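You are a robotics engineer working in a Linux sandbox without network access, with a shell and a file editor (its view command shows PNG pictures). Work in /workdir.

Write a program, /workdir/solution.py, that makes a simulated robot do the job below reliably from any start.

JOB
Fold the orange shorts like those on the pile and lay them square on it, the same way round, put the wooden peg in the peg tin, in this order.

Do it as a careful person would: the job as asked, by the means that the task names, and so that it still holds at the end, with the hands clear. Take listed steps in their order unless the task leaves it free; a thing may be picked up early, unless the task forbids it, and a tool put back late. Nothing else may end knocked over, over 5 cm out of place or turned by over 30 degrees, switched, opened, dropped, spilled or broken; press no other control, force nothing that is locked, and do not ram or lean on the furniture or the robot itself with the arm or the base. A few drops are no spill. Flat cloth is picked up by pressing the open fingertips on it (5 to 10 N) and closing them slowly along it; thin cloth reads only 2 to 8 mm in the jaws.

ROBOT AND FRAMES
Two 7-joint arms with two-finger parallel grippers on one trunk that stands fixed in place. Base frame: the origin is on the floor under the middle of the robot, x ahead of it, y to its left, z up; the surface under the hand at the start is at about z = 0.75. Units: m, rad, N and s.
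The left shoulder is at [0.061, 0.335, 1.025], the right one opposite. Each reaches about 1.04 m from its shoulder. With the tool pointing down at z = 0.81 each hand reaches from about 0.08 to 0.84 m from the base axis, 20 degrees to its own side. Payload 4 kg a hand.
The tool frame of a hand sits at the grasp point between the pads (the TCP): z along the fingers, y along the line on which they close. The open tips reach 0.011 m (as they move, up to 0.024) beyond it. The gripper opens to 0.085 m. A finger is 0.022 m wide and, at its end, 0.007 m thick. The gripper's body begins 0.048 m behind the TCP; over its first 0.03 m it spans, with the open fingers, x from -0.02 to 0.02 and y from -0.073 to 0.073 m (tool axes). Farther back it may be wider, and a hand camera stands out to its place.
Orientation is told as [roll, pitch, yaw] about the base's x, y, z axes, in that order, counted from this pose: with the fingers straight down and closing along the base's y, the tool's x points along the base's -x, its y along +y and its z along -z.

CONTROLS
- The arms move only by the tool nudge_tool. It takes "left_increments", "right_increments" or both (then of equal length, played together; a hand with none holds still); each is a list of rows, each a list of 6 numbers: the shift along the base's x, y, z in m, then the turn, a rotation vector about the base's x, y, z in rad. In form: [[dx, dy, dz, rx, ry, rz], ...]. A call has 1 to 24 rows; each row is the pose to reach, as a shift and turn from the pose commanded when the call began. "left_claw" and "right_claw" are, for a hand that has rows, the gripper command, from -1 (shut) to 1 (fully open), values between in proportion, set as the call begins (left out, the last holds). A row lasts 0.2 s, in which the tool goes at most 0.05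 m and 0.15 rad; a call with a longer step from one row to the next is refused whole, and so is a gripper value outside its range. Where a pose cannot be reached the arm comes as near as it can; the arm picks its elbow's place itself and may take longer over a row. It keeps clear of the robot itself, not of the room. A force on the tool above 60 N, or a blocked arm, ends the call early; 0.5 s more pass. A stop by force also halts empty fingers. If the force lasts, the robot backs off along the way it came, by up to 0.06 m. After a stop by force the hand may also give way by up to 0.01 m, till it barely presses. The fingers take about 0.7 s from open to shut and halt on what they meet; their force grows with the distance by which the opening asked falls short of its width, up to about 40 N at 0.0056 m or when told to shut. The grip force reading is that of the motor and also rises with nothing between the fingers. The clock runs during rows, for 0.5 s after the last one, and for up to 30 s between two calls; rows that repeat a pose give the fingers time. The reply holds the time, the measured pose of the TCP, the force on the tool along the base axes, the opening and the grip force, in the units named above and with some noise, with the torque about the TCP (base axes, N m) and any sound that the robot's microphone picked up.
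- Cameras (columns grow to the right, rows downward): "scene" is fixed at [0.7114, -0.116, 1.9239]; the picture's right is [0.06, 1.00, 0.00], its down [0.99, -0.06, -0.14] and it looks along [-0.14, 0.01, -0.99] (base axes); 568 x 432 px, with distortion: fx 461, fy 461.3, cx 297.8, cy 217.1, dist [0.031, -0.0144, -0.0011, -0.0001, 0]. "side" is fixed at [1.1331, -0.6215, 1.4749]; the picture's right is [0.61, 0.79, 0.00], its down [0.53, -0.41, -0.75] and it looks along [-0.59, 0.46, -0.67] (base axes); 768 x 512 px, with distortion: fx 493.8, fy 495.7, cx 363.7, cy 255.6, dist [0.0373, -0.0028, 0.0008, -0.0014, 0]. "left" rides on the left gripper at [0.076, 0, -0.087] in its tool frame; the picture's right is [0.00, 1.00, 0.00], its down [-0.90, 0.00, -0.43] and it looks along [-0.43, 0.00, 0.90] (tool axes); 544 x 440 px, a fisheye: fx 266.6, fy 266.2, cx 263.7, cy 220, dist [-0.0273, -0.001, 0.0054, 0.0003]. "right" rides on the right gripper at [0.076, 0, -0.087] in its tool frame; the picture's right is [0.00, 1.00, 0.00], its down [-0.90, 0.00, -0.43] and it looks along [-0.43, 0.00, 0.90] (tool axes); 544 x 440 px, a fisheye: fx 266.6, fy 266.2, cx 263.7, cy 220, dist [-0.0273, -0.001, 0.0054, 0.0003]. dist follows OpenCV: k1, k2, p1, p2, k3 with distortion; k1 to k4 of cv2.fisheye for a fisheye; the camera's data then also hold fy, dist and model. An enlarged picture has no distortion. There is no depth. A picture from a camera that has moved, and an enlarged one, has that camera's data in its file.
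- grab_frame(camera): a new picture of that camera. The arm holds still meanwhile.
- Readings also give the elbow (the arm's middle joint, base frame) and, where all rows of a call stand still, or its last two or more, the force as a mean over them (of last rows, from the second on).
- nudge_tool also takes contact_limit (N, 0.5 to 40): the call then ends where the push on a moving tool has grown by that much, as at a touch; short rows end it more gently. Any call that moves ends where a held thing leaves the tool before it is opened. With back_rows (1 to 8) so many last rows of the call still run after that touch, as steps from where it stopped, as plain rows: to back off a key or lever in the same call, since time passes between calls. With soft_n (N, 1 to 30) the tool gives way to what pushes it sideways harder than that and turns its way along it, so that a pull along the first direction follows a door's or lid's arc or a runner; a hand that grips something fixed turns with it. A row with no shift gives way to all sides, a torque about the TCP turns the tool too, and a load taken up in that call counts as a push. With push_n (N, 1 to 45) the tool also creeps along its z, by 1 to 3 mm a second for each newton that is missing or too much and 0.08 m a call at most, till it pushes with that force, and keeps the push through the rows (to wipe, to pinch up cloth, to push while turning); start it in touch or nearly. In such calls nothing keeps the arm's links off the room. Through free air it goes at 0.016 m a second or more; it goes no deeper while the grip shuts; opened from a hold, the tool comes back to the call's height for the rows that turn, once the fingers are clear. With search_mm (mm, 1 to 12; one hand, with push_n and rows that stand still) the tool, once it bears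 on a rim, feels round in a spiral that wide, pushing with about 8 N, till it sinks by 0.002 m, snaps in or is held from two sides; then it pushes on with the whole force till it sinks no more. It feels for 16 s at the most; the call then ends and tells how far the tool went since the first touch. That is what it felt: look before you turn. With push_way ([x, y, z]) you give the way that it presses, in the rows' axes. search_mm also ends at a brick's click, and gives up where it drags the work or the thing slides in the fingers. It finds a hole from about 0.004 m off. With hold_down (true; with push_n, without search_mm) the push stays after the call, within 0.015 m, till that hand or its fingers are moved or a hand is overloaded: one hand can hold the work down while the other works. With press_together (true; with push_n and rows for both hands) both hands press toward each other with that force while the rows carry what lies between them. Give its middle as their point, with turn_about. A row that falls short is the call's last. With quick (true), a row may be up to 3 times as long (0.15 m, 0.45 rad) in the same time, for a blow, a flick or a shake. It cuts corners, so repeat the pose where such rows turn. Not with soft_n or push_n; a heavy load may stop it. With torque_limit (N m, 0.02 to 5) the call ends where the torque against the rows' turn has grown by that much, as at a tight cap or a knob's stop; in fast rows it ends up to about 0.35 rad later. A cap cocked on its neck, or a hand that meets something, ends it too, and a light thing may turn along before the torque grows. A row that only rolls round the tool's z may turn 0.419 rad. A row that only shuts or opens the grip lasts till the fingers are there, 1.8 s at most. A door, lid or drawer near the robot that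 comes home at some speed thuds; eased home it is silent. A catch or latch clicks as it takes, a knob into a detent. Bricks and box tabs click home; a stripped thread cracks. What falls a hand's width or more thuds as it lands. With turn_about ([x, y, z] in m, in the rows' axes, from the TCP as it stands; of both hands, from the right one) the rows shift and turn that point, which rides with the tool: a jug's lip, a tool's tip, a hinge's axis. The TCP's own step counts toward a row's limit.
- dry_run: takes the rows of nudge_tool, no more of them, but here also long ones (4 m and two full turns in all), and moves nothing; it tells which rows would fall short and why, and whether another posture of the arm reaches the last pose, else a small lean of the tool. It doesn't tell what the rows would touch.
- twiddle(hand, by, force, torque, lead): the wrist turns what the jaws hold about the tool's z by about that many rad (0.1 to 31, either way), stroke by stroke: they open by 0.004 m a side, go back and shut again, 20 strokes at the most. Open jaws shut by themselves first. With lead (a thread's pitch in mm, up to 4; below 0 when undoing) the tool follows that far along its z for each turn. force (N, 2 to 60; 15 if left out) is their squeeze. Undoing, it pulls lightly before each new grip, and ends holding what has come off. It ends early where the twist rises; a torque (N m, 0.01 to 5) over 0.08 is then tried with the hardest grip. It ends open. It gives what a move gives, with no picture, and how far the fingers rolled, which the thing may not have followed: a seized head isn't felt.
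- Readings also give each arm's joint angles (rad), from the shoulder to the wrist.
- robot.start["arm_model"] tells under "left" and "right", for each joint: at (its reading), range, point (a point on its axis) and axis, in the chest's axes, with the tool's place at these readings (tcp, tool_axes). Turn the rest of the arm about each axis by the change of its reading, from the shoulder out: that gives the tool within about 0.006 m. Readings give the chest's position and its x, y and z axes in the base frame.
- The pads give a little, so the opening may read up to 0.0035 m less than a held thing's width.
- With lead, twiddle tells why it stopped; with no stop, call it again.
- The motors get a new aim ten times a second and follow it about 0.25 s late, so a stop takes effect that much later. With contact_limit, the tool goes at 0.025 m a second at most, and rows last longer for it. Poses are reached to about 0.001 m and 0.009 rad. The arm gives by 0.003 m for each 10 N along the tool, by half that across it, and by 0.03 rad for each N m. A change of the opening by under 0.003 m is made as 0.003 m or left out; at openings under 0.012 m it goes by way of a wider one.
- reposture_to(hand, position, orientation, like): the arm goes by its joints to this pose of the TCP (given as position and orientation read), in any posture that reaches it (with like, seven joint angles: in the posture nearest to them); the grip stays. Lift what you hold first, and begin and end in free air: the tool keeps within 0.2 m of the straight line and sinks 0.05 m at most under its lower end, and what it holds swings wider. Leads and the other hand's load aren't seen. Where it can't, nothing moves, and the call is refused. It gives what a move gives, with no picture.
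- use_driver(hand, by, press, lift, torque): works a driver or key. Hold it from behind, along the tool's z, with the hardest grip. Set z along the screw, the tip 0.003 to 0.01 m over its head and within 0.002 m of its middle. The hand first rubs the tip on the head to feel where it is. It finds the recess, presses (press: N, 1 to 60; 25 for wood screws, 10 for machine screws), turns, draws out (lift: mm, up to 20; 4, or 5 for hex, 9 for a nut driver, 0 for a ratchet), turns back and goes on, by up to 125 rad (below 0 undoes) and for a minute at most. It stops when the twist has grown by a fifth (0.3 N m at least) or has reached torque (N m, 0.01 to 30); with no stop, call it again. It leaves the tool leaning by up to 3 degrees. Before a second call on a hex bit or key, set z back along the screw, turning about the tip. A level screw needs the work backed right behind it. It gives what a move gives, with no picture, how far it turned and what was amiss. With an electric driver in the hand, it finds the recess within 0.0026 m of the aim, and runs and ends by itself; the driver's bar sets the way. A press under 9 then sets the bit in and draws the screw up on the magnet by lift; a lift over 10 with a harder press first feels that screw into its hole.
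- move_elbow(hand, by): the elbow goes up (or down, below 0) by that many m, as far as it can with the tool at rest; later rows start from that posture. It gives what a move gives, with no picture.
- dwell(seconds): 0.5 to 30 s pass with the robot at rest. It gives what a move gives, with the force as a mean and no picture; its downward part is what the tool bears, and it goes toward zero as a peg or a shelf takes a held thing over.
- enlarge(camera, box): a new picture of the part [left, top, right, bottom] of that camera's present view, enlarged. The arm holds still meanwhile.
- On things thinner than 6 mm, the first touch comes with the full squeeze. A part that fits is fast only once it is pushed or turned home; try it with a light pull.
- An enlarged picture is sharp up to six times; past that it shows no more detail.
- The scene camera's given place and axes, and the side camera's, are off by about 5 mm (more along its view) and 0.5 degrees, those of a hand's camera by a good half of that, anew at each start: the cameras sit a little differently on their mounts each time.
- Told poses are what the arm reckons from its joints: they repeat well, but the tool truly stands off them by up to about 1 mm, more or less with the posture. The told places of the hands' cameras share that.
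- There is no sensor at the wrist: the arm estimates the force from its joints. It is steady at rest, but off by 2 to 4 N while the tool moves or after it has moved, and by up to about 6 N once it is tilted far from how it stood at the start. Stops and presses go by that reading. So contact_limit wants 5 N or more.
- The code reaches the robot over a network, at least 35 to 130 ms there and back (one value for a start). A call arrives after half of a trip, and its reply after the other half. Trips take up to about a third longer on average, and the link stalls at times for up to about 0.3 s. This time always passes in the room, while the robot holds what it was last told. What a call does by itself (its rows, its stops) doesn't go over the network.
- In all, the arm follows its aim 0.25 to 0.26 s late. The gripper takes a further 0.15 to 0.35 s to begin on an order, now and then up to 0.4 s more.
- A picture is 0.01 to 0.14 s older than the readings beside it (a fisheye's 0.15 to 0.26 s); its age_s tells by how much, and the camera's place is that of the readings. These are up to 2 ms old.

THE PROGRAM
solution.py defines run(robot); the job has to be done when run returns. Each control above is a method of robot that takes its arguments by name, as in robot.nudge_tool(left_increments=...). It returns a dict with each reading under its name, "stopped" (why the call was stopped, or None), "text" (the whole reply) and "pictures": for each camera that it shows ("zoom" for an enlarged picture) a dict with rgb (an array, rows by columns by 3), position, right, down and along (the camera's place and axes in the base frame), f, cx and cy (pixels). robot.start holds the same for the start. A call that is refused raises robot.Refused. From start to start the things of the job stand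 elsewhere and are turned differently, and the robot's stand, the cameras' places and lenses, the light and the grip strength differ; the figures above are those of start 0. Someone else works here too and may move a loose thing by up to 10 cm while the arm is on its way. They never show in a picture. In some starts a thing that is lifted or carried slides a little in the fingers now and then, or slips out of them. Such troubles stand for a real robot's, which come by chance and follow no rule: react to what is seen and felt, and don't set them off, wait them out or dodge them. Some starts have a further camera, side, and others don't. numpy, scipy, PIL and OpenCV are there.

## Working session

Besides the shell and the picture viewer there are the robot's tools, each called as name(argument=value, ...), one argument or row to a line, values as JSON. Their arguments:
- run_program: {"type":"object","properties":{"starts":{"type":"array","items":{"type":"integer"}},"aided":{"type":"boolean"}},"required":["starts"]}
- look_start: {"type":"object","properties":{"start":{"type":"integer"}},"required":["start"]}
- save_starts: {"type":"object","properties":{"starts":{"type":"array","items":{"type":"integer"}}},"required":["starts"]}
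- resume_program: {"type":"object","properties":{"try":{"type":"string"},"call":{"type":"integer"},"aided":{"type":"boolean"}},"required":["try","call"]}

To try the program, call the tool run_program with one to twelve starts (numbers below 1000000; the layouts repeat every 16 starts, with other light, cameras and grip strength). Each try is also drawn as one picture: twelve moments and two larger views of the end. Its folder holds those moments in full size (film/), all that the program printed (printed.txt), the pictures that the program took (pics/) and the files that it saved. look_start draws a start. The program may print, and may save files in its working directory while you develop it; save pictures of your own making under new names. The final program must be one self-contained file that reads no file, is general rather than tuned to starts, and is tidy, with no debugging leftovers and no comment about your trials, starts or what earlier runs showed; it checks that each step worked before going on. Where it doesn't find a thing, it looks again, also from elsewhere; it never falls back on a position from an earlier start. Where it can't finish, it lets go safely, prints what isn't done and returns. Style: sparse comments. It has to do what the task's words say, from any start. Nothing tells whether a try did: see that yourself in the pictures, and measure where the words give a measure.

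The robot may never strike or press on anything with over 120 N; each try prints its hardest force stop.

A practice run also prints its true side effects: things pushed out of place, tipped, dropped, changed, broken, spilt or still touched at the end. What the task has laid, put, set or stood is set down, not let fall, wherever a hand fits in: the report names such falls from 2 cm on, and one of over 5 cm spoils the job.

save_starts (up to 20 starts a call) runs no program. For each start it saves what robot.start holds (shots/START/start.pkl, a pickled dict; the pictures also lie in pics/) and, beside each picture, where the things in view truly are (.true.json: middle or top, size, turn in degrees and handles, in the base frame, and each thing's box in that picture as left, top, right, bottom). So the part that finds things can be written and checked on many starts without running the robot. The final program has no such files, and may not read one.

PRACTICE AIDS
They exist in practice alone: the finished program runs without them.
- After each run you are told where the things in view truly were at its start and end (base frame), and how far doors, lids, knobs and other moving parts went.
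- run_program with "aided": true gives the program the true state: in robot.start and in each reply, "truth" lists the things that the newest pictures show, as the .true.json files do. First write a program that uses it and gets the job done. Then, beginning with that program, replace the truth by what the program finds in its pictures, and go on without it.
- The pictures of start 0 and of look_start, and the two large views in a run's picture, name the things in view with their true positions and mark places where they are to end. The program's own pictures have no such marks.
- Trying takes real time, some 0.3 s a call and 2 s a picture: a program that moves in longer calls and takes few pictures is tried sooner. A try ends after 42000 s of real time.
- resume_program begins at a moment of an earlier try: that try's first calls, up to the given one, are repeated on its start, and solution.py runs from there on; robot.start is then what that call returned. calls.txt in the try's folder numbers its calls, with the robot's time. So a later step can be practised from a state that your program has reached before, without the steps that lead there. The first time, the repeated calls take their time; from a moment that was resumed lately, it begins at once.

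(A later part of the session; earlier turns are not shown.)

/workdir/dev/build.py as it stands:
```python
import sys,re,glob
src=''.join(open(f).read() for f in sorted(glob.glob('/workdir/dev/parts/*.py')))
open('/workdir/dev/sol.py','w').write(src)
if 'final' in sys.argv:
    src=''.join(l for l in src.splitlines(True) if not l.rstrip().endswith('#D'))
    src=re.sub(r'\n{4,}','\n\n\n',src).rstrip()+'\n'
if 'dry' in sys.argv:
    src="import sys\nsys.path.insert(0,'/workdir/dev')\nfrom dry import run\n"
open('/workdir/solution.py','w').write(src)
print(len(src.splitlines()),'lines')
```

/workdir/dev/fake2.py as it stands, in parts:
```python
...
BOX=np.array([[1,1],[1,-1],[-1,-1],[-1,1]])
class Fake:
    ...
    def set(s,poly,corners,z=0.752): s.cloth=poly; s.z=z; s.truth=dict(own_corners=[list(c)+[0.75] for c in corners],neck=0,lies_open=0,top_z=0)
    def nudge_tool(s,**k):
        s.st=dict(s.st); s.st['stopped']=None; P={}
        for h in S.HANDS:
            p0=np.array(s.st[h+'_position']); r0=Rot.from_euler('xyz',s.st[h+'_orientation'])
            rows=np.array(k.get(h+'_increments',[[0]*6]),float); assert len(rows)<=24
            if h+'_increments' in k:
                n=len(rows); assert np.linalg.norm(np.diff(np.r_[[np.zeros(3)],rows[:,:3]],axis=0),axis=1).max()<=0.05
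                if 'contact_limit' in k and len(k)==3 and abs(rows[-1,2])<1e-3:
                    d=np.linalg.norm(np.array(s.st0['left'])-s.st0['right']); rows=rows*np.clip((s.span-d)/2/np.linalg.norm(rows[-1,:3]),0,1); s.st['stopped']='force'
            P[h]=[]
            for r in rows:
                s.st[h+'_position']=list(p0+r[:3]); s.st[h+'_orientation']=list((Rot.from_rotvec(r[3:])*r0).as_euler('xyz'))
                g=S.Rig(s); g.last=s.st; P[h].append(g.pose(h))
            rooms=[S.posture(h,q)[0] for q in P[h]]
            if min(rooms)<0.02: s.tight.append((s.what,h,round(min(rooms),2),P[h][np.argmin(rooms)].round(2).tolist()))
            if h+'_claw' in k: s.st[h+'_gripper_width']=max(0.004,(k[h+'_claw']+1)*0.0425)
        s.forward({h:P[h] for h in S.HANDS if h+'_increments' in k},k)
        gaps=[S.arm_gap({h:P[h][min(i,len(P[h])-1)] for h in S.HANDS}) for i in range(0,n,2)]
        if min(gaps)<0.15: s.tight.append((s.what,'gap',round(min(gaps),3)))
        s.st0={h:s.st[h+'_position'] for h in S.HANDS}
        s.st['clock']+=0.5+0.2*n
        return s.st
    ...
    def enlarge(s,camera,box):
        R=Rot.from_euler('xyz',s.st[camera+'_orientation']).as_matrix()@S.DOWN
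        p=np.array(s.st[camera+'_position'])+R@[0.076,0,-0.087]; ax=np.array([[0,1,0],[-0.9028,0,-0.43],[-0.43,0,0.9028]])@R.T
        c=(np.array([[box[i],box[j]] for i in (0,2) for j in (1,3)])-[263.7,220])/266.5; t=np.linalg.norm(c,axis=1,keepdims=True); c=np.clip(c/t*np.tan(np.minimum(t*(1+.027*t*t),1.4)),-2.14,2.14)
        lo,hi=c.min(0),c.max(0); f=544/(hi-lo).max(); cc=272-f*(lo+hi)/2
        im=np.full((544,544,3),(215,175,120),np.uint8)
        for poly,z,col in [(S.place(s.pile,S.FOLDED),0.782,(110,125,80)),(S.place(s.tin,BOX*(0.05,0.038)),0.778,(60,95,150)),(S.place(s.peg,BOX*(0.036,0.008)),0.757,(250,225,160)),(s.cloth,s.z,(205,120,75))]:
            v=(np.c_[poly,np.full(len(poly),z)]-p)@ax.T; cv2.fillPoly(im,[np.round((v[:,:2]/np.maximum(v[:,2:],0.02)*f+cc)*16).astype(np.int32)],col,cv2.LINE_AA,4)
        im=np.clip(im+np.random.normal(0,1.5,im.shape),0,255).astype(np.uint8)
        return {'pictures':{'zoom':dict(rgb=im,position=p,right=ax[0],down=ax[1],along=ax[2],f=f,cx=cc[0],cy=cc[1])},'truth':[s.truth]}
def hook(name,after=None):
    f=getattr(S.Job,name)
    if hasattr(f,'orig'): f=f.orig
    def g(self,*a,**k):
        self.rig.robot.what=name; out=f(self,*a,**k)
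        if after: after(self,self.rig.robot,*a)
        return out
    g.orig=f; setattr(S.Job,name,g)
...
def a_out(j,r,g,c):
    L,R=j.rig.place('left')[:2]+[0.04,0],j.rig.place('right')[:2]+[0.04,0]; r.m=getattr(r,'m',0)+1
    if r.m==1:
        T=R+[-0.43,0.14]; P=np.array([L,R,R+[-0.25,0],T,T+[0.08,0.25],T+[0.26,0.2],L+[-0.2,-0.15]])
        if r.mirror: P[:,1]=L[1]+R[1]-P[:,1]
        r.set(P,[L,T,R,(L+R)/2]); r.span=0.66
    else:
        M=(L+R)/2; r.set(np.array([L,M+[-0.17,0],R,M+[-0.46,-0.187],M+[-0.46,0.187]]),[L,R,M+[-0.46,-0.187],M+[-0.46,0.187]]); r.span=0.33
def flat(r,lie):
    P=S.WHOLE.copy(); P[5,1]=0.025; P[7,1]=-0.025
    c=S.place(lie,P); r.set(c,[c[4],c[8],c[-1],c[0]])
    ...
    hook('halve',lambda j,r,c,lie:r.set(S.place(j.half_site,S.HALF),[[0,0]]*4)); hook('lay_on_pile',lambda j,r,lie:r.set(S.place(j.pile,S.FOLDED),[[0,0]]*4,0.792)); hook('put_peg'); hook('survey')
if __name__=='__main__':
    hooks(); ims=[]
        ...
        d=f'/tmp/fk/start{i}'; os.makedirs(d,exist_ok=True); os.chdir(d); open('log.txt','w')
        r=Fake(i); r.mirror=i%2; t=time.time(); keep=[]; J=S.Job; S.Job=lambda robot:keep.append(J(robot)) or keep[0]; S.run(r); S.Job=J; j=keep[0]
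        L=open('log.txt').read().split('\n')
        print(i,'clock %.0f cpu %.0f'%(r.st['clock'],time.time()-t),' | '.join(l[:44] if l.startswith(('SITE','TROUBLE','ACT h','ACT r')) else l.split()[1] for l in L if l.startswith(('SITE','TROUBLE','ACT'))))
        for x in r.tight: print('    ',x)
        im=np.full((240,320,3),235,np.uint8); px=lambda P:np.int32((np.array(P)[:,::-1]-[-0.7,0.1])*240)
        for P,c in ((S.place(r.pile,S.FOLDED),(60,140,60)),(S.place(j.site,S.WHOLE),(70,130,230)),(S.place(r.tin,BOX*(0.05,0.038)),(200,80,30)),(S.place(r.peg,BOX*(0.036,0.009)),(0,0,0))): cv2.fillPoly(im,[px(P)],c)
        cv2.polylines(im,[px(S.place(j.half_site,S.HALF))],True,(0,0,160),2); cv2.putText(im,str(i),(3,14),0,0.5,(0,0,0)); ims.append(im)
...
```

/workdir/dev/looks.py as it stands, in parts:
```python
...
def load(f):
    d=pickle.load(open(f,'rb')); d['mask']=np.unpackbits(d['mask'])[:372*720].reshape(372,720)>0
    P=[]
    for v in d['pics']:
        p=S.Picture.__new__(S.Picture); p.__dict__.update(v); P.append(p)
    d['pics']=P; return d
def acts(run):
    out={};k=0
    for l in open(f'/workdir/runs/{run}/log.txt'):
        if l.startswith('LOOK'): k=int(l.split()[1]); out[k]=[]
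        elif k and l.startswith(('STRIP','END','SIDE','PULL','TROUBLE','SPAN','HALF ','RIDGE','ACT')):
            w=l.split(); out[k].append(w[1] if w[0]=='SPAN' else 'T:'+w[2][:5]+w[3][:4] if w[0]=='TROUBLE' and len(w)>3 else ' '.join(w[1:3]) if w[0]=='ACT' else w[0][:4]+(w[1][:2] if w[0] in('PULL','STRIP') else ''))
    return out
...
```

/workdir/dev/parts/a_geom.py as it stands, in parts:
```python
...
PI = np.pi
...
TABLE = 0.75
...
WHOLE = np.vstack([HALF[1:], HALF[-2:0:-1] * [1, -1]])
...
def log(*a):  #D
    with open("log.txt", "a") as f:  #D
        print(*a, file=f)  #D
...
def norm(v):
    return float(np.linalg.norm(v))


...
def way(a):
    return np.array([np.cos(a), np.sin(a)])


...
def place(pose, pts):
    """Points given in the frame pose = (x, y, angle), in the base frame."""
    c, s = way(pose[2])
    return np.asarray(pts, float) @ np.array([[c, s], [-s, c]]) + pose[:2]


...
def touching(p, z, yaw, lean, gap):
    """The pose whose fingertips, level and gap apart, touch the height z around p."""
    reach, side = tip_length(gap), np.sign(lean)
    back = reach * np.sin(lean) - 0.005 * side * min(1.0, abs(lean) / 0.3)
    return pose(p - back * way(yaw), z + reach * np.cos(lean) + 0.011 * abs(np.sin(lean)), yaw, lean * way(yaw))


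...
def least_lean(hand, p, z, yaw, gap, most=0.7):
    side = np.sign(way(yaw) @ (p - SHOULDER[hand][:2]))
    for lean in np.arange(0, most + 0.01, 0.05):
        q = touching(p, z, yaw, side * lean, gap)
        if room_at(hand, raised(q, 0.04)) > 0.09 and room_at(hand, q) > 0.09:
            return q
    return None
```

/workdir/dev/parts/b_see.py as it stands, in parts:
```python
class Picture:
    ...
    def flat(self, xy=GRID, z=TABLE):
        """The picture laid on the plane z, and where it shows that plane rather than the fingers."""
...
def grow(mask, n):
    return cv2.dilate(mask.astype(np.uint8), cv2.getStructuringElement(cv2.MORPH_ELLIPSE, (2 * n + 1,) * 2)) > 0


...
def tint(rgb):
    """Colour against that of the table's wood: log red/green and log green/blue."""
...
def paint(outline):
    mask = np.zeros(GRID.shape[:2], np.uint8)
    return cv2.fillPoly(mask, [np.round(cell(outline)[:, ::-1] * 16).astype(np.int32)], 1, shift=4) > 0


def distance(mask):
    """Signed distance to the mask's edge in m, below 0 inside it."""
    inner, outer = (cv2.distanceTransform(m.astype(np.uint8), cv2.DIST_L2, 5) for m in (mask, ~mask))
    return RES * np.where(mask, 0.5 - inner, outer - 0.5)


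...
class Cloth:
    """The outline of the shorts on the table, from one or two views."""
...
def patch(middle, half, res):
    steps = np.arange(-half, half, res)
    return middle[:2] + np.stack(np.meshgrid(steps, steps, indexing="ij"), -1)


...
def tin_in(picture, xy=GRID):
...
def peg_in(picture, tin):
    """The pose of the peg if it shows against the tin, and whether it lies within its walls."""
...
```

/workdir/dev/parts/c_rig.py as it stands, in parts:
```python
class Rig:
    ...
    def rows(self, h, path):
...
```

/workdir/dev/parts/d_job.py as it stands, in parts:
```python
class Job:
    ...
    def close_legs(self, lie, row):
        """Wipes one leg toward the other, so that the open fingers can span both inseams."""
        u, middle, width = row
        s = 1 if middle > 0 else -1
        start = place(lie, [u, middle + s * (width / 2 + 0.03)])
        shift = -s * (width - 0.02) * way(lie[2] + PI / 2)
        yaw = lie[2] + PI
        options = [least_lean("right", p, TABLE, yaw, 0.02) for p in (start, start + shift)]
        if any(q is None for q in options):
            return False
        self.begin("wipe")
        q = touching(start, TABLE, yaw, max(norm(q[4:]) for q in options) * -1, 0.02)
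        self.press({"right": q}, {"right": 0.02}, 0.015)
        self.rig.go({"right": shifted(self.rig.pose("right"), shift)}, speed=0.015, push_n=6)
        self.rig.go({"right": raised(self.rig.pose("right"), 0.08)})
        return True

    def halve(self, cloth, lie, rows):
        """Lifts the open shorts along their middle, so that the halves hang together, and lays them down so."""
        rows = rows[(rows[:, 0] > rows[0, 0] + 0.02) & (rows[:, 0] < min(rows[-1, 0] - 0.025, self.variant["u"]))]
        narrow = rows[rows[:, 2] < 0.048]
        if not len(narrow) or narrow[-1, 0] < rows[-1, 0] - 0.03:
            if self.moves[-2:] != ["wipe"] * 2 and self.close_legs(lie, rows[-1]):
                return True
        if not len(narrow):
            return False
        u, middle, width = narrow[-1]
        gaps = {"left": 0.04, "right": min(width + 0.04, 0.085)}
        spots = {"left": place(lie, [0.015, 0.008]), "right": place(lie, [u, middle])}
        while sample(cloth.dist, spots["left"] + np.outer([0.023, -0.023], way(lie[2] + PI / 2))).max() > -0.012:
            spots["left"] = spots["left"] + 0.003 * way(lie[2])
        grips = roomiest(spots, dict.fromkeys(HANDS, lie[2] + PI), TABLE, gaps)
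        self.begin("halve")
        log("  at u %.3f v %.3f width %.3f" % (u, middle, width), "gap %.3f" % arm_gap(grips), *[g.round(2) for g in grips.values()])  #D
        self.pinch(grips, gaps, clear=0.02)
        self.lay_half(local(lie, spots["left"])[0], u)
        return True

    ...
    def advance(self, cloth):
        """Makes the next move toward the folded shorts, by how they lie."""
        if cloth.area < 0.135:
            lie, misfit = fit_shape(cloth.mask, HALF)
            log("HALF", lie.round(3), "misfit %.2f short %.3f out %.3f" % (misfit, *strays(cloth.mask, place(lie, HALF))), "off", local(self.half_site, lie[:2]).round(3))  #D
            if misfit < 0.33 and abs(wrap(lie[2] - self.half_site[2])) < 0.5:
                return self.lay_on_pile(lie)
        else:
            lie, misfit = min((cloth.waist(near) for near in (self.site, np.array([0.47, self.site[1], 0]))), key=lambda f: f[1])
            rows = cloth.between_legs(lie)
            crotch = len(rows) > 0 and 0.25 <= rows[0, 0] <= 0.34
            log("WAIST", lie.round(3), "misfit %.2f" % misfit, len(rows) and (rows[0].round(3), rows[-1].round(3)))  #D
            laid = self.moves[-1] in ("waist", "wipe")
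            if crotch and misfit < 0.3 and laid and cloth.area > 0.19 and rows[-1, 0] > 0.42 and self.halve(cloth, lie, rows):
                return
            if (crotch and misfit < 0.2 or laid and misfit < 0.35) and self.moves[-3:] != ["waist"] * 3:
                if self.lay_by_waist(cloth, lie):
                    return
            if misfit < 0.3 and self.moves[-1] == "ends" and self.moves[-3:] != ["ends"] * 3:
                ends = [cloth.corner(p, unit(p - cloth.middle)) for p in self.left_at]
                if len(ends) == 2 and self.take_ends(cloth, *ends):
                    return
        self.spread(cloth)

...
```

```bash
cd /workdir && cat > dev/t16.py <<'E'
import sys,glob,json,os; sys.path.insert(0,'/workdir/dev')
import numpy as np, sol as S, cv2
S.log=lambda *a:print(*a,end=' ')
def pic(f):
    d=json.load(open(f[:-4]+'.json')); d['rgb']=cv2.imread(f)[...,::-1].copy(); return S.Picture(d)
ims=[]
for run in sorted(sum((glob.glob('/workdir/runs/%s_*'%r) for r in sys.argv[1:]),[])):
    f=sorted(glob.glob(run+'/pics/*_zoom.png'),key=lambda f:int(os.path.basename(f).split('_')[0]))[-1]; p=pic(f)
    t=S.tin_in(p)
    if t is None: print(run,'no tin'); continue
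    t=S.tin_in(p,S.patch(t,0.09,0.001)); print(run[14:],end=' '); r=S.peg_in(p,t); print(r[1])
    xy=S.patch(t,0.07,0.001); rgb,_=p.flat(xy,0.77); rg,gb=S.tint(rgb)
    im=np.hstack([rgb[...,::-1],cv2.cvtColor(np.uint8(np.clip((rg+gb+1.5)*128,0,255)),cv2.COLOR_GRAY2BGR)]); im=np.ascontiguousarray(im)
    P=S.place(t,S.TIN); cv2.polylines(im,[np.int32((P-xy[0,0])[:,::-1]*1000)],True,(0,0,255)); cv2.putText(im,run[14:]+str(r[1]),(2,12),0,0.4,(0,0,0),1); ims.append(im[:140,:280])
ims+=[ims[0]*0]*(-len(ims)%6)
cv2.imwrite('/tmp/s.png',np.vstack([np.hstack(ims[i:i+6]) for i in range(0,len(ims),6)]))
E
python3 dev/t16.py 009 012
```

```text
009_start0   blob 0.070 0.018 room 0.0132 True
009_start1   blob 0.071 0.018 room 0.0092 True
009_start10   blob 0.069 0.018 room 0.0138 True
009_start11   blob 0.065 0.017 room 0.0070 True
009_start13   blob 0.068 0.017 room 0.0162 True
009_start2   blob 0.070 0.018 room 0.0146 True
009_start3   blob 0.070 0.018 room 0.0147 True
009_start4   blob 0.067 0.017 room 0.0115 True
009_start6   blob 0.069 0.017 room 0.0153 True
009_start7   blob 0.067 0.017 room 0.0078 True
009_start8   blob 0.068 0.018 room 0.0114 True
009_start9   blob 0.070 0.019 room 0.0012 False
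012_start0   blob 0.069 0.018 room 0.0140 True
012_start1   blob 0.069 0.018 room 0.0070 True
012_start10   blob 0.071 0.018 room 0.0140 True
012_start11   blob 0.068 0.017 room 0.0158 True
012_start2   blob 0.071 0.018 room 0.0142 True
/workdir/runs/012_start3 no tin
012_start4   blob 0.069 0.017 room 0.0111 True
012_start5   blob 0.070 0.018 room 0.0118 True
012_start6   blob 0.068 0.017 room 0.0146 True
012_start7   blob 0.067 0.018 room 0.0078 True
012_start8   blob 0.067 0.017 room 0.0105 True
012_start9   blob 0.067 0.017 room 0.0078 True
```

View /tmp/s.png

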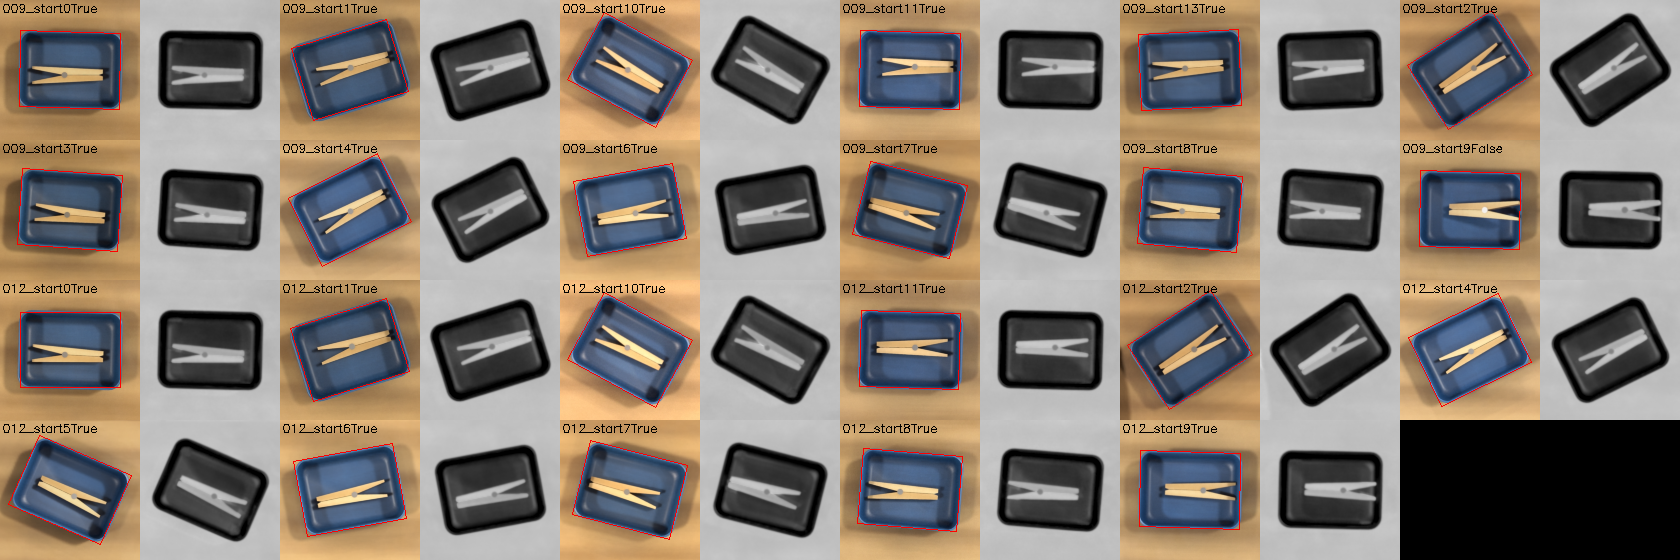

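```bash
cd /workdir && python3 - <<'E'
f='dev/fake2.py'; s=open(f).read()
s=s.replace("return {'pictures':{'zoom':dict(rgb=im,position=p,","return {'pictures':{'zoom':dict(rgb=im,position=p+R@[0.005,-0.003,0],")
s=s.replace("max(0.004,(k[h+'_claw']+1)*0.0425)","max(0.015 if s.what=='take_peg' else 0.004,(k[h+'_claw']+1)*0.0425)")
i=s.index("def flat(r,lie):"); j=s.index("if __name__")
s=s[:i]+'''def flat(r,lie,v=0.055):
    P=S.WHOLE.copy(); P[7,1]=v; P[9,1]=-v
    c=S.place(lie,P); r.set(c,[c[4],c[8],c[-1],c[0]])
def hooks():
    hook('lay_strip',a_strip); hook('lay_by_ends',a_out); hook('lay_by_waist',lambda j,r,g,c:flat(r,j.site)); hook('close_legs',lambda j,r,*a:flat(r,j.site,0.012)); hook('halve')
    hook('lay_half',lambda j,r,*a:r.set(S.place(j.half_site,S.HALF),[[0,0]]*4)); hook('lay_on_pile',lambda j,r,lie:r.set(S.place(j.pile,S.FOLDED),[[0,0]]*4,0.792)); hook('take_peg'); hook('survey'); hook('look_at_cloth'); hook('spread'); hook('put_peg')
    hook('set_peg',lambda j,r,z:setattr(r,'peg',r.tin))
'''+s[j:]
s=s.replace("P=np.array([L,R,M+[-0.17,0]","P=np.array([L,R,M+[-0.17,0]")
s=s.replace("r.set(np.array([L,M+[-0.17,0],R,M+[-0.46,-0.187],M+[-0.46,0.187]])","r.set(np.array([L,M+[-0.185,0],R,M+[-0.3,-0.245],M+[-0.46,-0.187],M+[-0.46,0.187],M+[-0.3,0.245]])")
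s=s.replace("' | '.join(l[:44] if l.startswith(('SITE','TROUBLE','ACT h','ACT r')) else l.split()[1] for l in L if l.startswith(('SITE','TROUBLE','ACT'))))","' | '.join(l[:44] if l.startswith(('SITE','TROUBLE')) else l.split()[1] for l in L if l.startswith(('SITE','TROUBLE','ACT'))))")
s=s.replace("r=Fake(i); r.mirror=i%2;","r=Fake(i); r.mirror=i%2; pg=r.peg;").replace("S.place(r.peg,BOX*(0.036,0.009)),(0,0,0)","S.place(pg,BOX*(0.036,0.009)),(0,0,0)")
open(f,'w').write(s)
E
python3 dev/fake2.py 0 1 2>&1 | tail -40; grep -v "^  n" /tmp/fk/start0/log.txt | cut -c1-200
```

```text
0 clock 196 cpu 6 SITE [ 0.325 -0.     0.   ] cost 0.00014 | SITE2 [ 0.615  0.26  -2.094] cost 0.00000 | strip | strip | ends | ends | waist | wipe | halve | pile
1 clock 188 cpu 5 SITE [0.31  0.135 0.   ] cost 0.00094 | SITE2 [ 0.6    0.425 -2.182] cost 0.00002 | strip | strip | ends | ends | waist | halve | pile
VARIANT 0 {'slack': 0, 'u': 0.44, 'looks': 13}
  repose 0s t0.0 l 0.450 0.550 1.120 w85.1 F0 q0.1,0.3 r 0.489 -0.237 1.041 w85.1 F0 q-0.5,0.5
  repose 0s t0.0 l 0.450 0.550 1.120 w85.1 F0 q0.1,0.3 r 0.450 -0.550 1.120 w85.1 F0 q-0.5,0.5
PILE [ 0.358 -0.303 -0.053] 0.02
PEG [0.577 0.293 0.507] [17, 17]
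TIN [0.434 0.34  1.571]
MATCH 0.95 rival 0.56 [-5 10]
MATCH 0.95 rival 0.40 [-5  9]
ALIGN {'left': array([-0.00498863, -0.00296177]), 'right': array([-0.00418287, -0.00332354])}
SITE [ 0.325 -0.     0.   ] cost 0.00014
SITE2 [ 0.615  0.26  -2.094] cost 0.00000
LOOK 1 area 0.051 ([[0.0, 0.0, 0.75], [0.0, 0.0, 0.75], [0.0, 0.0, 0.75], [0.0, 0.0, 0.75]], 0, 0, 0)
HALF [ 0.876 -0.687  1.196] misfit 0.74 short 0.216 out 0.006 off [0.69  0.699]
ACT strip
  at right [ 0.74 -0.39  0.77  2.38  0.   -0.  ]
HELD 4.0
LOOK 2 area 0.054 ([[0.791, -0.028, 0.75], [0.791, -0.253, 0.75], [0.791, -0.478, 0.75], [0.791, -0.253, 0.75]], 0, 0, 0)
HALF [ 0.819 -0.018 -2.336] misfit 0.71 short 0.177 out 0.009 off [0.138 0.316]
ACT strip
  at right [ 0.8  -0.07  0.77  3.62  0.22  0.11]
HELD 4.0
LOOK 3 area 0.078 ([[0.791, 0.162, 0.75], [0.791, -0.158, 0.75], [0.791, -0.478, 0.75], [0.791, -0.158, 0.75]], 0, 0, 0)
HALF [ 0.81  -0.409  1.029] misfit 0.61 short 0.142 out 0.065 off [0.482 0.504]
PAIR gap 0.540 [0.79 0.15] [ 0.79 -0.47] [ 0.781  0.109  0.773  2.664  0.133 -0.069] [ 0.785 -0.431  0.773  3.357  0.098  0.021]
ACT ends
HELD 4.0 4.0
SPAN 0.620 from 0.540 True
LOOK 4 area 0.159 ([[0.917, 0.271, 0.75], [0.487, -0.131, 0.75], [0.917, -0.271, 0.75], [0.917, -0.0, 0.75]], 0, 0, 0)
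WAIST [ 0.542  0.04  -0.327] misfit 0.39 0
PAIR gap 0.403 [0.92 0.27] [ 0.49 -0.13] [ 0.902  0.233  0.774  2.995  0.495 -0.073] [ 0.514 -0.124  0.772  3.463  0.     0.   ]
ACT ends
HELD 4.0 4.0
SPAN 0.660 from 0.528 True
LOOK 5 area 0.178 ([[0.917, 0.288, 0.75], [0.917, -0.288, 0.75], [0.457, -0.187, 0.75], [0.457, 0.187, 0.75]], 0, 0, 0)
WAIST [ 0.455 -0.    -0.   ] misfit 0.10 (array([0.28 , 0.   , 0.002]), array([0.365, 0.   , 0.266]))
PAIR gap 0.363 [0.46 0.19] [ 0.46 -0.19] [ 0.487  0.18   0.773  1.57  -0.    -0.   ] [ 0.488 -0.183  0.773  4.712  0.     0.   ]
ACT waist
HELD 4.0 4.0
SPAN 0.352 from 0.363
LOOK 6 area 0.231 ([[0.605, 0.277, 0.75], [0.6, -0.0, 0.75], [0.325, -0.187, 0.75], [0.325, 0.187, 0.75]], 0, 0, 0)
WAIST [0.323 0.    0.   ] misfit 0.11 (array([ 0.29 , -0.001,  0.004]), array([0.465, 0.   , 0.11 ]))
ACT wipe
LOOK 7 area 0.239 ([[0.605, 0.277, 0.75], [0.6, -0.0, 0.75], [0.325, -0.187, 0.75], [0.325, 0.187, 0.75]], 0, 0, 0)
WAIST [ 0.323  0.    -0.   ] misfit 0.11 (array([0.315, 0.   , 0.002]), array([0.465, 0.   , 0.022]))
ACT halve
  at u 0.435 v 0.000 width 0.018 gap 0.209 [ 0.34  0.01  0.77  3.14  0.3  -0.  ] [ 0.76 -0.    0.77  3.14  0.3  -0.  ]
HELD 4.0 4.0
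LOOK 8 area 0.115 ([[0.0, 0.0, 0.75], [0.0, 0.0, 0.75], [0.0, 0.0, 0.75], [0.0, 0.0, 0.75]], 0, 0, 0)
HALF [ 0.615  0.26  -2.094] misfit 0.01 short 0.001 out 0.001 off [0. 0.]
PILE [ 0.353 -0.306 -0.053] 0.02
ACT pile
  at gap 0.213 [ 0.5   0.01  0.78  2.62  0.09 -0.05] [ 0.7  -0.1   0.78  2.62 -0.09  0.05]
HELD 4.0 4.0
LOOK 9 pile [ 0.    -0.     0.001] misfit 0.02 short 0.001 out 0.001 {'own_corners': [[0, 0, 0.75], [0, 0, 0.75], [0, 0, 0.75], [0, 0, 0.75]], 'neck': 0, 'lies_open': 0, 'top_z': 0}
TIN [0.43  0.338 1.571]
IN TIN None False
PEG [0.573 0.29  0.49 ] [17]
PEG HELD 0.015
TIN [0.43  0.338 1.571]
  blob 0.068 0.014 room 0.0160
IN TIN [0.4305     0.33799994 1.57079633] True
```

```bash
cd /workdir && python3 - <<'E'
def sub(f,a,b):
    s=open(f).read(); assert a in s,(f,a); open(f,'w').write(s.replace(a,b,1))
D='dev/parts/d_job.py'
sub(D,'''        shift = -s * (width - 0.02) * way(lie[2] + PI / 2)
        yaw = lie[2] + PI
        options = [least_lean("right", p, TABLE, yaw, 0.02) for p in (start, start + shift)]
        if any(q is None for q in options):
            return False
        self.begin("wipe")
        q = touching(start, TABLE, yaw, max(norm(q[4:]) for q in options) * -1, 0.02)
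''','''        shift = -s * (width - 0.022) * way(lie[2] + PI / 2)
        q = least_lean("right", start, TABLE, lie[2] + PI, 0.02)
        if q is None:
            return False
        self.begin("wipe")
''')
sub(D,'''        rows = rows[(rows[:, 0] > rows[0, 0] + 0.02) & (rows[:, 0] < min(rows[-1, 0] - 0.025, self.variant["u"]))]
''','''        rows = rows[(rows[:, 0] > 0.315) & (rows[:, 0] < min(rows[-1, 0] - 0.025, self.variant["u"]))]
        if not len(rows):
            return False
''')
sub(D,'''            if crotch and misfit < 0.3 and laid and cloth.area > 0.19 and rows[-1, 0] > 0.42 and self.halve(cloth, lie, rows):
                return
''','''            legs = len(rows) > 0 and rows[-1, 0] > 0.42 and (crotch or self.moves[-1] == "wipe")
            if laid and legs and misfit < 0.3 and cloth.area > 0.19 and self.halve(cloth, lie, rows):
                return
''')
E
python3 dev/build.py; cat > dev/t17.py <<'E'
import sys,glob,re; sys.path.insert(0,'/workdir/dev')
import numpy as np, sol as S, looks
msgs=[]; S.log=lambda *a:msgs.append(' '.join(map(str,a)))
class Stop(Exception): pass
class R: start={}
for run in sorted(glob.glob('/workdir/runs/%s_*'%sys.argv[1]),key=lambda r:int(r.split('start')[1])):
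  A=looks.acts(run.split('/')[-1]); rel={}; last=[]
  for l in open(run+'/log.txt'):
    m=re.match(r'  n1  .* l (\S+) (\S+) (\S+) w(\S+) .* r (\S+) (\S+) (\S+) w(\S+)',l)
    if m: v=np.array(m.groups(),float).reshape(2,4); last=[x[:2] for x in v if x[2]<0.87 and 38<x[3]<42]
    if l.startswith('LOOK'): rel[int(l.split()[1])]=last
  out=[]
  for k in A:
    d=looks.load(run+'/look%02d.pkl'%k)
    if 'site' not in d: continue
    c=S.Cloth([p.flat(z=0.753) for p in d['pics']], S.grow(d['mask'],16))
    j=S.Job(R); j.site=d['site']; j.pile=d['pile']; j.half_site=np.array([0.6,0.3,-2.1]); j.pile_dist=S.distance(S.paint(S.place(j.pile,S.FOLDED)))-0.008
    j.moves=['none']+[A[i][0].split()[0] for i in range(1,k) if A[i]]; j.left_at=rel[k]; j.variant['u']=0.44
    def begin(m): raise Stop(m)
    j.begin=begin; j.lay_on_pile=lambda lie:begin('pile'); msgs.clear()
    try: j.advance(c)
    except (Stop,S.Trouble) as e: r=str(e)
    span=max((S.norm(a.p-b.p) for a in c.tips for b in c.tips),default=0)
    print(run[14:]+'.%d'%k,'was',A[k][:1],'now',r,'len %.2f area %.3f'%(span,c.area),[m[:110] for m in msgs if m.startswith('WAIST') or m.startswith('HALF') and c.area>0.1][:1])
E
python3 dev/t17.py 012 | cut -c1-210
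```

```text
1240 lines
012_start0.1 was ['strip right'] now strip len 0.39 area 0.059 []
012_start0.2 was ['strip right'] now strip len 0.51 area 0.078 []
012_start0.3 was ['ends'] now ends len 0.58 area 0.103 ['HALF [ 0.801 -0.458  1.216] misfit 0.51 short 0.086 out 0.070 off [0.553 0.556]']
012_start0.4 was ['waist'] now waist len 0.67 area 0.189 ['WAIST [ 0.489  0.008 -0.033] misfit 0.12 (array([ 0.3  , -0.005,  0.012]), array([0.37 , 0.008, 0.246]))']
012_start0.5 was ['halve gap'] now wipe len 0.67 area 0.225 ['WAIST [ 0.318 -0.018 -0.008] misfit 0.19 (array([ 0.285, -0.001,  0.02 ]), array([0.45 , 0.04 , 0.182]))']
012_start0.6 was ['waist'] now waist len 0.67 area 0.225 ['WAIST [ 0.318 -0.018 -0.005] misfit 0.20 (array([ 0.285, -0.002,  0.018]), array([0.45 , 0.038, 0.182]))']
012_start0.7 was ['halve gap'] now wipe len 0.65 area 0.223 ['WAIST [ 0.311 -0.013 -0.02 ] misfit 0.20 (array([ 0.28 , -0.006,  0.014]), array([ 0.45 , -0.004,  0.102]))']
012_start0.8 was ['waist'] now strip len 0.65 area 0.223 ['WAIST [ 0.31  -0.012 -0.028] misfit 0.20 (array([ 0.28 , -0.003,  0.012]), array([ 0.45 , -0.001,  0.1  ]))']
012_start0.9 was ['halve gap'] now wipe len 0.65 area 0.219 ['WAIST [ 0.325 -0.     0.013] misfit 0.27 (array([ 0.265, -0.022,  0.01 ]), array([ 0.44 , -0.023,  0.096]))']
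012_start0.10 was ['HALF'] now ends len 0.53 area 0.128 ['HALF [ 0.679  0.286 -2.044] misfit 0.54 short 0.069 out 0.075 off [-0.027  0.075]']
012_start1.1 was ['strip right'] now strip len 0.26 area 0.044 []
012_start1.2 was ['strip right'] now strip len 0.41 area 0.062 []
012_start1.3 was ['strip right'] now strip len 0.70 area 0.105 ['HALF [ 0.599  0.17  -1.513] misfit 0.59 short 0.101 out 0.180 off [0.113 0.065]']
012_start1.4 was ['ends'] now ends len 0.69 area 0.111 ['HALF [ 0.594  0.136 -1.534] misfit 0.52 short 0.108 out 0.196 off [0.145 0.078]']
012_start1.5 was ['waist'] now waist len 0.66 area 0.195 ['WAIST [0.484 0.138 0.004] misfit 0.14 (array([ 0.3  , -0.008,  0.018]), array([0.365, 0.005, 0.248]))']
012_start1.6 was ['ends'] now ends len 0.60 area 0.112 ['HALF [ 0.829 -0.506  1.198] misfit 0.51 short 0.059 out 0.064 off [0.58  0.605]']
012_start1.7 was ['ends'] now ends len 0.67 area 0.133 ['HALF [1.042 0.034 2.77 ] misfit 0.46 short 0.159 out 0.330 off [0.006 0.516]']
012_start1.8 was ['ends'] now ends len 0.63 area 0.104 ['HALF [ 0.703  0.388 -1.928] misfit 0.61 short 0.098 out 0.135 off [-0.128  0.044]']
012_start1.9 was ['ends'] now strip len 0.65 area 0.119 ['HALF [ 0.765  0.319 -2.042] misfit 0.60 short 0.067 out 0.154 off [-0.1    0.133]']
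012_start1.10 was ['ends'] now strip len 0.64 area 0.085 []
012_start1.11 was ['strip right'] now strip len 0.66 area 0.101 ['HALF [ 0.628  0.277 -1.453] misfit 0.53 short 0.146 out 0.182 off [0.006 0.036]']
012_start2.1 was ['strip right'] now strip len 0.37 area 0.058 []
012_start2.2 was ['strip right'] now strip len 0.49 area 0.076 []
012_start2.3 was ['strip right'] now strip len 0.55 area 0.090 []
012_start2.4 was ['strip right'] now strip len 0.60 area 0.092 []
012_start2.5 was ['strip right'] now strip len 0.65 area 0.092 []
012_start2.6 was ['strip left'] now strip len 0.62 area 0.096 []
012_start2.7 was ['strip left'] now ends len 0.61 area 0.097 []
012_start2.8 was ['strip right'] now strip len 0.52 area 0.091 []
012_start2.9 was ['strip left'] now strip len 0.56 area 0.078 []
012_start2.10 was ['ends'] now ends len 0.59 area 0.094 []
012_start2.11 was ['waist'] now ends len 0.66 area 0.131 ['HALF [ 0.819 -0.159  1.093] misfit 0.48 short 0.050 out 0.178 off [0.285 0.42 ]']
012_start3.1 was ['strip right'] now strip len 0.36 area 0.054 []
012_start3.2 was ['strip right'] now strip len 0.46 area 0.074 []
012_start3.3 was ['strip right'] now strip len 0.58 area 0.075 []
012_start3.4 was ['strip right'] now strip len 0.52 area 0.080 []
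012_start3.5 was ['strip left'] now strip len 0.53 area 0.085 []
012_start3.6 was ['ends'] now ends len 0.59 area 0.112 ['HALF [ 0.683  0.406 -1.687] misfit 0.49 short 0.069 out 0.103 off [-0.133  0.018]']
012_start3.7 was ['ends'] now ends len 0.60 area 0.136 ['WAIST [0.618 0.095 0.503] misfit 0.46 0']
012_start3.8 was ['waist'] now waist len 0.67 area 0.169 ['WAIST [0.517 0.049 0.074] misfit 0.15 (array([ 0.29 , -0.003,  0.016]), array([ 0.34 , -0.008,  0.242]))']
012_start3.9 was ['strip right'] now strip len 0.57 area 0.086 []
012_start3.10 was ['ends'] now ends len 0.58 area 0.096 []
012_start3.11 was ['ends'] now ends len 0.57 area 0.135 ['WAIST [0.631 0.058 0.499] misfit 0.50 0']
012_start4.1 was ['strip right'] now strip len 0.27 area 0.044 []
012_start4.2 was ['strip right'] now strip len 0.37 area 0.060 []
012_start4.3 was ['strip left'] now strip len 0.50 area 0.092 []
012_start4.4 was ['ends'] now ends len 0.66 area 0.096 []
012_start4.5 was ['ends'] now ends len 0.62 area 0.097 []
012_start4.6 was ['ends'] now ends len 0.64 area 0.127 ['HALF [ 0.698  0.336 -1.848] misfit 0.55 short 0.053 out 0.151 off [-0.081  0.066]']
012_start4.7 was ['waist'] now strip len 0.61 area 0.153 ['WAIST [0.567 0.107 0.039] misfit 0.21 (array([0.23 , 0.022, 0.014]), array([0.29 , 0.021, 0.232]))']
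012_start4.8 was ['halve gap'] now waist len 0.62 area 0.194 ['WAIST [0.326 0.119 0.021] misfit 0.22 (array([0.23 , 0.017, 0.016]), array([0.405, 0.01 , 0.098]))']
012_start4.9 was ['HALF'] now ends len 0.50 area 0.125 ['HALF [ 0.476 -0.011  0.426] misfit 0.55 short 0.062 out 0.075 off [0.331 0.05 ]']
012_start4.10 was ['strip right'] now strip len 0.50 area 0.124 ['HALF [ 0.476 -0.011  0.424] misfit 0.54 short 0.063 out 0.075 off [0.331 0.05 ]']
012_start4.11 was ['strip left'] now strip len 0.56 area 0.090 []
012_start5.1 was ['strip right'] now strip len 0.35 area 0.054 []
012_start5.2 was ['strip right'] now strip len 0.49 area 0.074 []
012_start5.3 was ['strip left'] now ends len 0.63 area 0.120 ['HALF [ 0.757  0.08  -2.096] misfit 0.44 short 0.086 out 0.167 off [0.11  0.246]']
012_start5.4 was ['ends'] now ends len 0.65 area 0.095 []
012_start5.5 was ['waist'] now waist len 0.63 area 0.177 ['WAIST [ 0.511  0.121 -0.023] misfit 0.13 (array([0.29 , 0.016, 0.006]), array([0.355, 0.013, 0.244]))']
012_start5.6 was ['halve gap'] now wipe len 0.66 area 0.214 ['WAIST [ 0.345  0.105 -0.004] misfit 0.15 (array([0.285, 0.018, 0.006]), array([0.45 , 0.016, 0.082]))']
012_start5.7 was ['HALF'] now ends len 0.52 area 0.140 ['WAIST [ 0.451  0.216 -0.482] misfit 0.24 0']
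012_start6.1 was ['strip right'] now strip len 0.27 area 0.044 []
012_start6.2 was ['strip right'] now strip len 0.45 area 0.086 []
012_start6.3 was ['ends'] now ends len 0.60 area 0.098 []
012_start6.4 was ['waist'] now waist len 0.66 area 0.160 ['WAIST [ 0.576 -0.012 -0.191] misfit 0.07 (array([ 0.28 , -0.005,  0.016]), array([0.3  , 0.024, 0.178]))']
012_start6.5 was ['halve gap'] now wipe len 0.65 area 0.210 ['WAIST [ 0.428 -0.09   0.076] misfit 0.11 (array([0.275, 0.   , 0.006]), array([0.44 , 0.   , 0.142]))']
012_start6.6 was ['HALF'] now pile len 0.55 area 0.115 ['HALF [ 0.697  0.271 -2.238] misfit 0.08 short 0.008 out 0.006 off [-0.024  0.098]']
012_start6.7 was ['strip right'] now strip len 0.35 area 0.063 []
012_start6.8 was ['strip left'] now strip len 0.63 area 0.104 ['HALF [ 0.947 -0.362  1.539] misfit 0.49 short 0.091 out 0.089 off [0.396 0.634]']
012_start6.9 was ['strip right'] now strip len 0.63 area 0.093 []
012_start6.10 was ['strip left'] now strip len 0.64 area 0.116 ['HALF [ 0.915 -0.364  1.472] misfit 0.53 short 0.078 out 0.084 off [0.414 0.607]']
012_start6.11 was ['strip right'] now strip len 0.56 area 0.106 ['HALF [ 0.772  0.434 -1.904] misfit 0.50 short 0.058 out 0.048 off [-0.203  0.081]']
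012_start7.1 was ['strip right'] now strip len 0.26 area 0.043 []
012_start7.2 was ['strip left'] now strip len 0.56 area 0.089 []
012_start7.3 was ['strip right'] now strip len 0.51 area 0.081 []
012_start7.4 was ['ends'] now ends len 0.58 area 0.087 []
012_start7.5 was ['waist'] now ends len 0.65 area 0.125 ['HALF [ 0.751 -0.144  0.727] misfit 0.52 short 0.126 out 0.216 off [0.307 0.354]']
012_start7.6 was ['ends'] now ends len 0.64 area 0.122 ['HALF [ 0.341  0.118 -0.163] misfit 0.44 short 0.127 out 0.249 off [ 0.288 -0.131]']
012_start7.7 was ['waist'] now ends len 0.64 area 0.170 ['WAIST [0.551 0.052 0.031] misfit 0.24 (array([ 0.28 , -0.006,  0.002]), array([ 0.32 , -0.028,  0.202]))']
012_start7.8 was ['halve gap'] now waist len 0.57 area 0.174 ['WAIST [0.374 0.059 0.069] misfit 0.27 (array([0.24 , 0.027, 0.02 ]), array([0.395, 0.084, 0.094]))']
012_start7.9 was ['HALF'] now ends len 0.55 area 0.128 ['HALF [ 0.459 -0.028  0.276] misfit 0.54 short 0.063 out 0.101 off [0.354 0.044]']
012_start7.10 was ['strip left'] now strip len 0.55 area 0.128 ['HALF [ 0.46  -0.027  0.275] misfit 0.54 short 0.063 out 0.101 off [0.353 0.045]']
012_start7.11 was ['strip right'] now strip len 0.52 area 0.088 []
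012_start8.1 was ['strip right'] now strip len 0.25 area 0.041 []
012_start8.2 was ['strip left'] now strip len 0.31 area 0.051 []
012_start8.3 was ['strip left'] now strip len 0.47 area 0.075 []
012_start8.4 was ['strip left'] now strip len 0.51 area 0.085 []
012_start8.5 was ['ends'] now ends len 0.61 area 0.096 []
012_start8.6 was ['ends'] now ends len 0.62 area 0.127 ['HALF [1.052 0.082 2.903] misfit 0.56 short 0.162 out 0.303 off [-0.04   0.501]']
012_start8.7 was ['waist'] now waist len 0.67 area 0.178 ['WAIST [0.487 0.086 0.033] misfit 0.08 (array([ 0.295, -0.003,  0.032]), array([0.35 , 0.008, 0.25 ]))']
012_start8.8 was ['halve gap'] now wipe len 0.62 area 0.195 ['WAIST [ 0.431  0.109 -0.176] misfit 0.17 (array([ 0.29 , -0.002,  0.018]), array([ 0.44 , -0.017,  0.24 ]))']
012_start8.9 was ['HALF'] now ends len 0.52 area 0.127 ['HALF [ 0.436 -0.165  0.293] misfit 0.51 short 0.058 out 0.144 off [0.484 0.093]']
012_start9.1 was ['strip right'] now strip len 0.26 area 0.043 []
012_start9.2 was ['strip left'] now ends len 0.57 area 0.086 []
012_start9.3 was ['ends'] now ends len 0.61 area 0.093 []
012_start9.4 was ['waist'] now waist len 0.64 area 0.176 ['WAIST [ 0.522  0.115 -0.193] misfit 0.05 (array([0.29 , 0.015, 0.024]), array([0.325, 0.036, 0.178]))']
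012_start9.5 was ['halve gap'] now wipe len 0.66 area 0.225 ['WAIST [ 0.341  0.054 -0.   ] misfit 0.08 (array([0.28 , 0.002, 0.006]), array([ 0.46 , -0.027,  0.14 ]))']
012_start9.6 was ['HALF'] now pile len 0.54 area 0.114 ['HALF [ 0.613  0.361 -2.089] misfit 0.13 short 0.035 out 0.008 off [-0.059 -0.02 ]']
012_start9.7 was ['strip right'] now strip len 0.37 area 0.062 []
012_start9.8 was ['strip right'] now strip len 0.64 area 0.103 ['HALF [ 0.873 -0.351  1.4  ] misfit 0.51 short 0.073 out 0.095 off [0.424 0.564]']
012_start9.9 was ['strip right'] now strip len 0.49 area 0.078 []
012_start9.10 was ['strip right'] now strip len 0.53 area 0.086 []
012_start9.11 was ['strip right'] now strip len 0.54 area 0.090 []
012_start10.1 was ['strip right'] now strip len 0.27 area 0.044 []
012_start10.2 was ['strip right'] now strip len 0.41 area 0.079 []
012_start10.3 was ['strip right'] now strip len 0.55 area 0.085 []
012_start10.4 was ['strip right'] now strip len 0.55 area 0.087 []
012_start10.5 was ['strip left'] now strip len 0.55 area 0.083 []
012_start10.6 was ['strip right'] now strip len 0.55 area 0.087 []
012_start10.7 was ['strip left'] now strip len 0.56 area 0.092 []
012_start10.8 was ['strip right'] now strip len 0.56 area 0.096 []
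012_start10.9 was ['ends'] now ends len 0.60 area 0.104 ['HALF [ 0.803  0.054 -2.074] misfit 0.49 short 0.083 out 0.052 off [0.11 0.3 ]']
012_start10.10 was ['strip right'] now ends len 0.58 area 0.139 ['WAIST [ 0.625 -0.06  -0.437] misfit 0.49 (array([0.275, 0.129, 0.004]), array([0.275, 0.129, 0.004]))']
012_start10.11 was ['ends'] now ends len 0.60 area 0.104 ['HALF [ 0.784  0.131 -2.041] misfit 0.54 short 0.111 out 0.095 off [0.053 0.244]']
012_start11.1 was ['strip right'] now strip len 0.37 area 0.056 []
012_start11.2 was ['strip right'] now strip len 0.47 area 0.060 []
012_start11.3 was ['strip right'] now strip len 0.52 area 0.080 []
012_start11.4 was ['strip left'] now strip len 0.54 area 0.090 []
012_start11.5 was ['ends'] now ends len 0.59 area 0.091 []
012_start11.6 was ['waist'] now waist len 0.63 area 0.148 ['WAIST [ 0.579  0.063 -0.346] misfit 0.10 (array([0.275, 0.113, 0.004]), array([0.275, 0.113, 0.004]))']
012_start11.7 was ['strip left'] now strip len 0.56 area 0.094 []
012_start11.8 was ['strip left'] now strip len 0.60 area 0.100 ['HALF [ 0.694  0.372 -1.812] misfit 0.59 short 0.070 out 0.112 off [-0.109  0.045]']
012_start11.9 was ['strip right'] now strip len 0.51 area 0.080 []
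012_start11.10 was ['strip left'] now ends len 0.57 area 0.089 []
012_start11.11 was ['strip right'] now strip len 0.62 area 0.099 []
```

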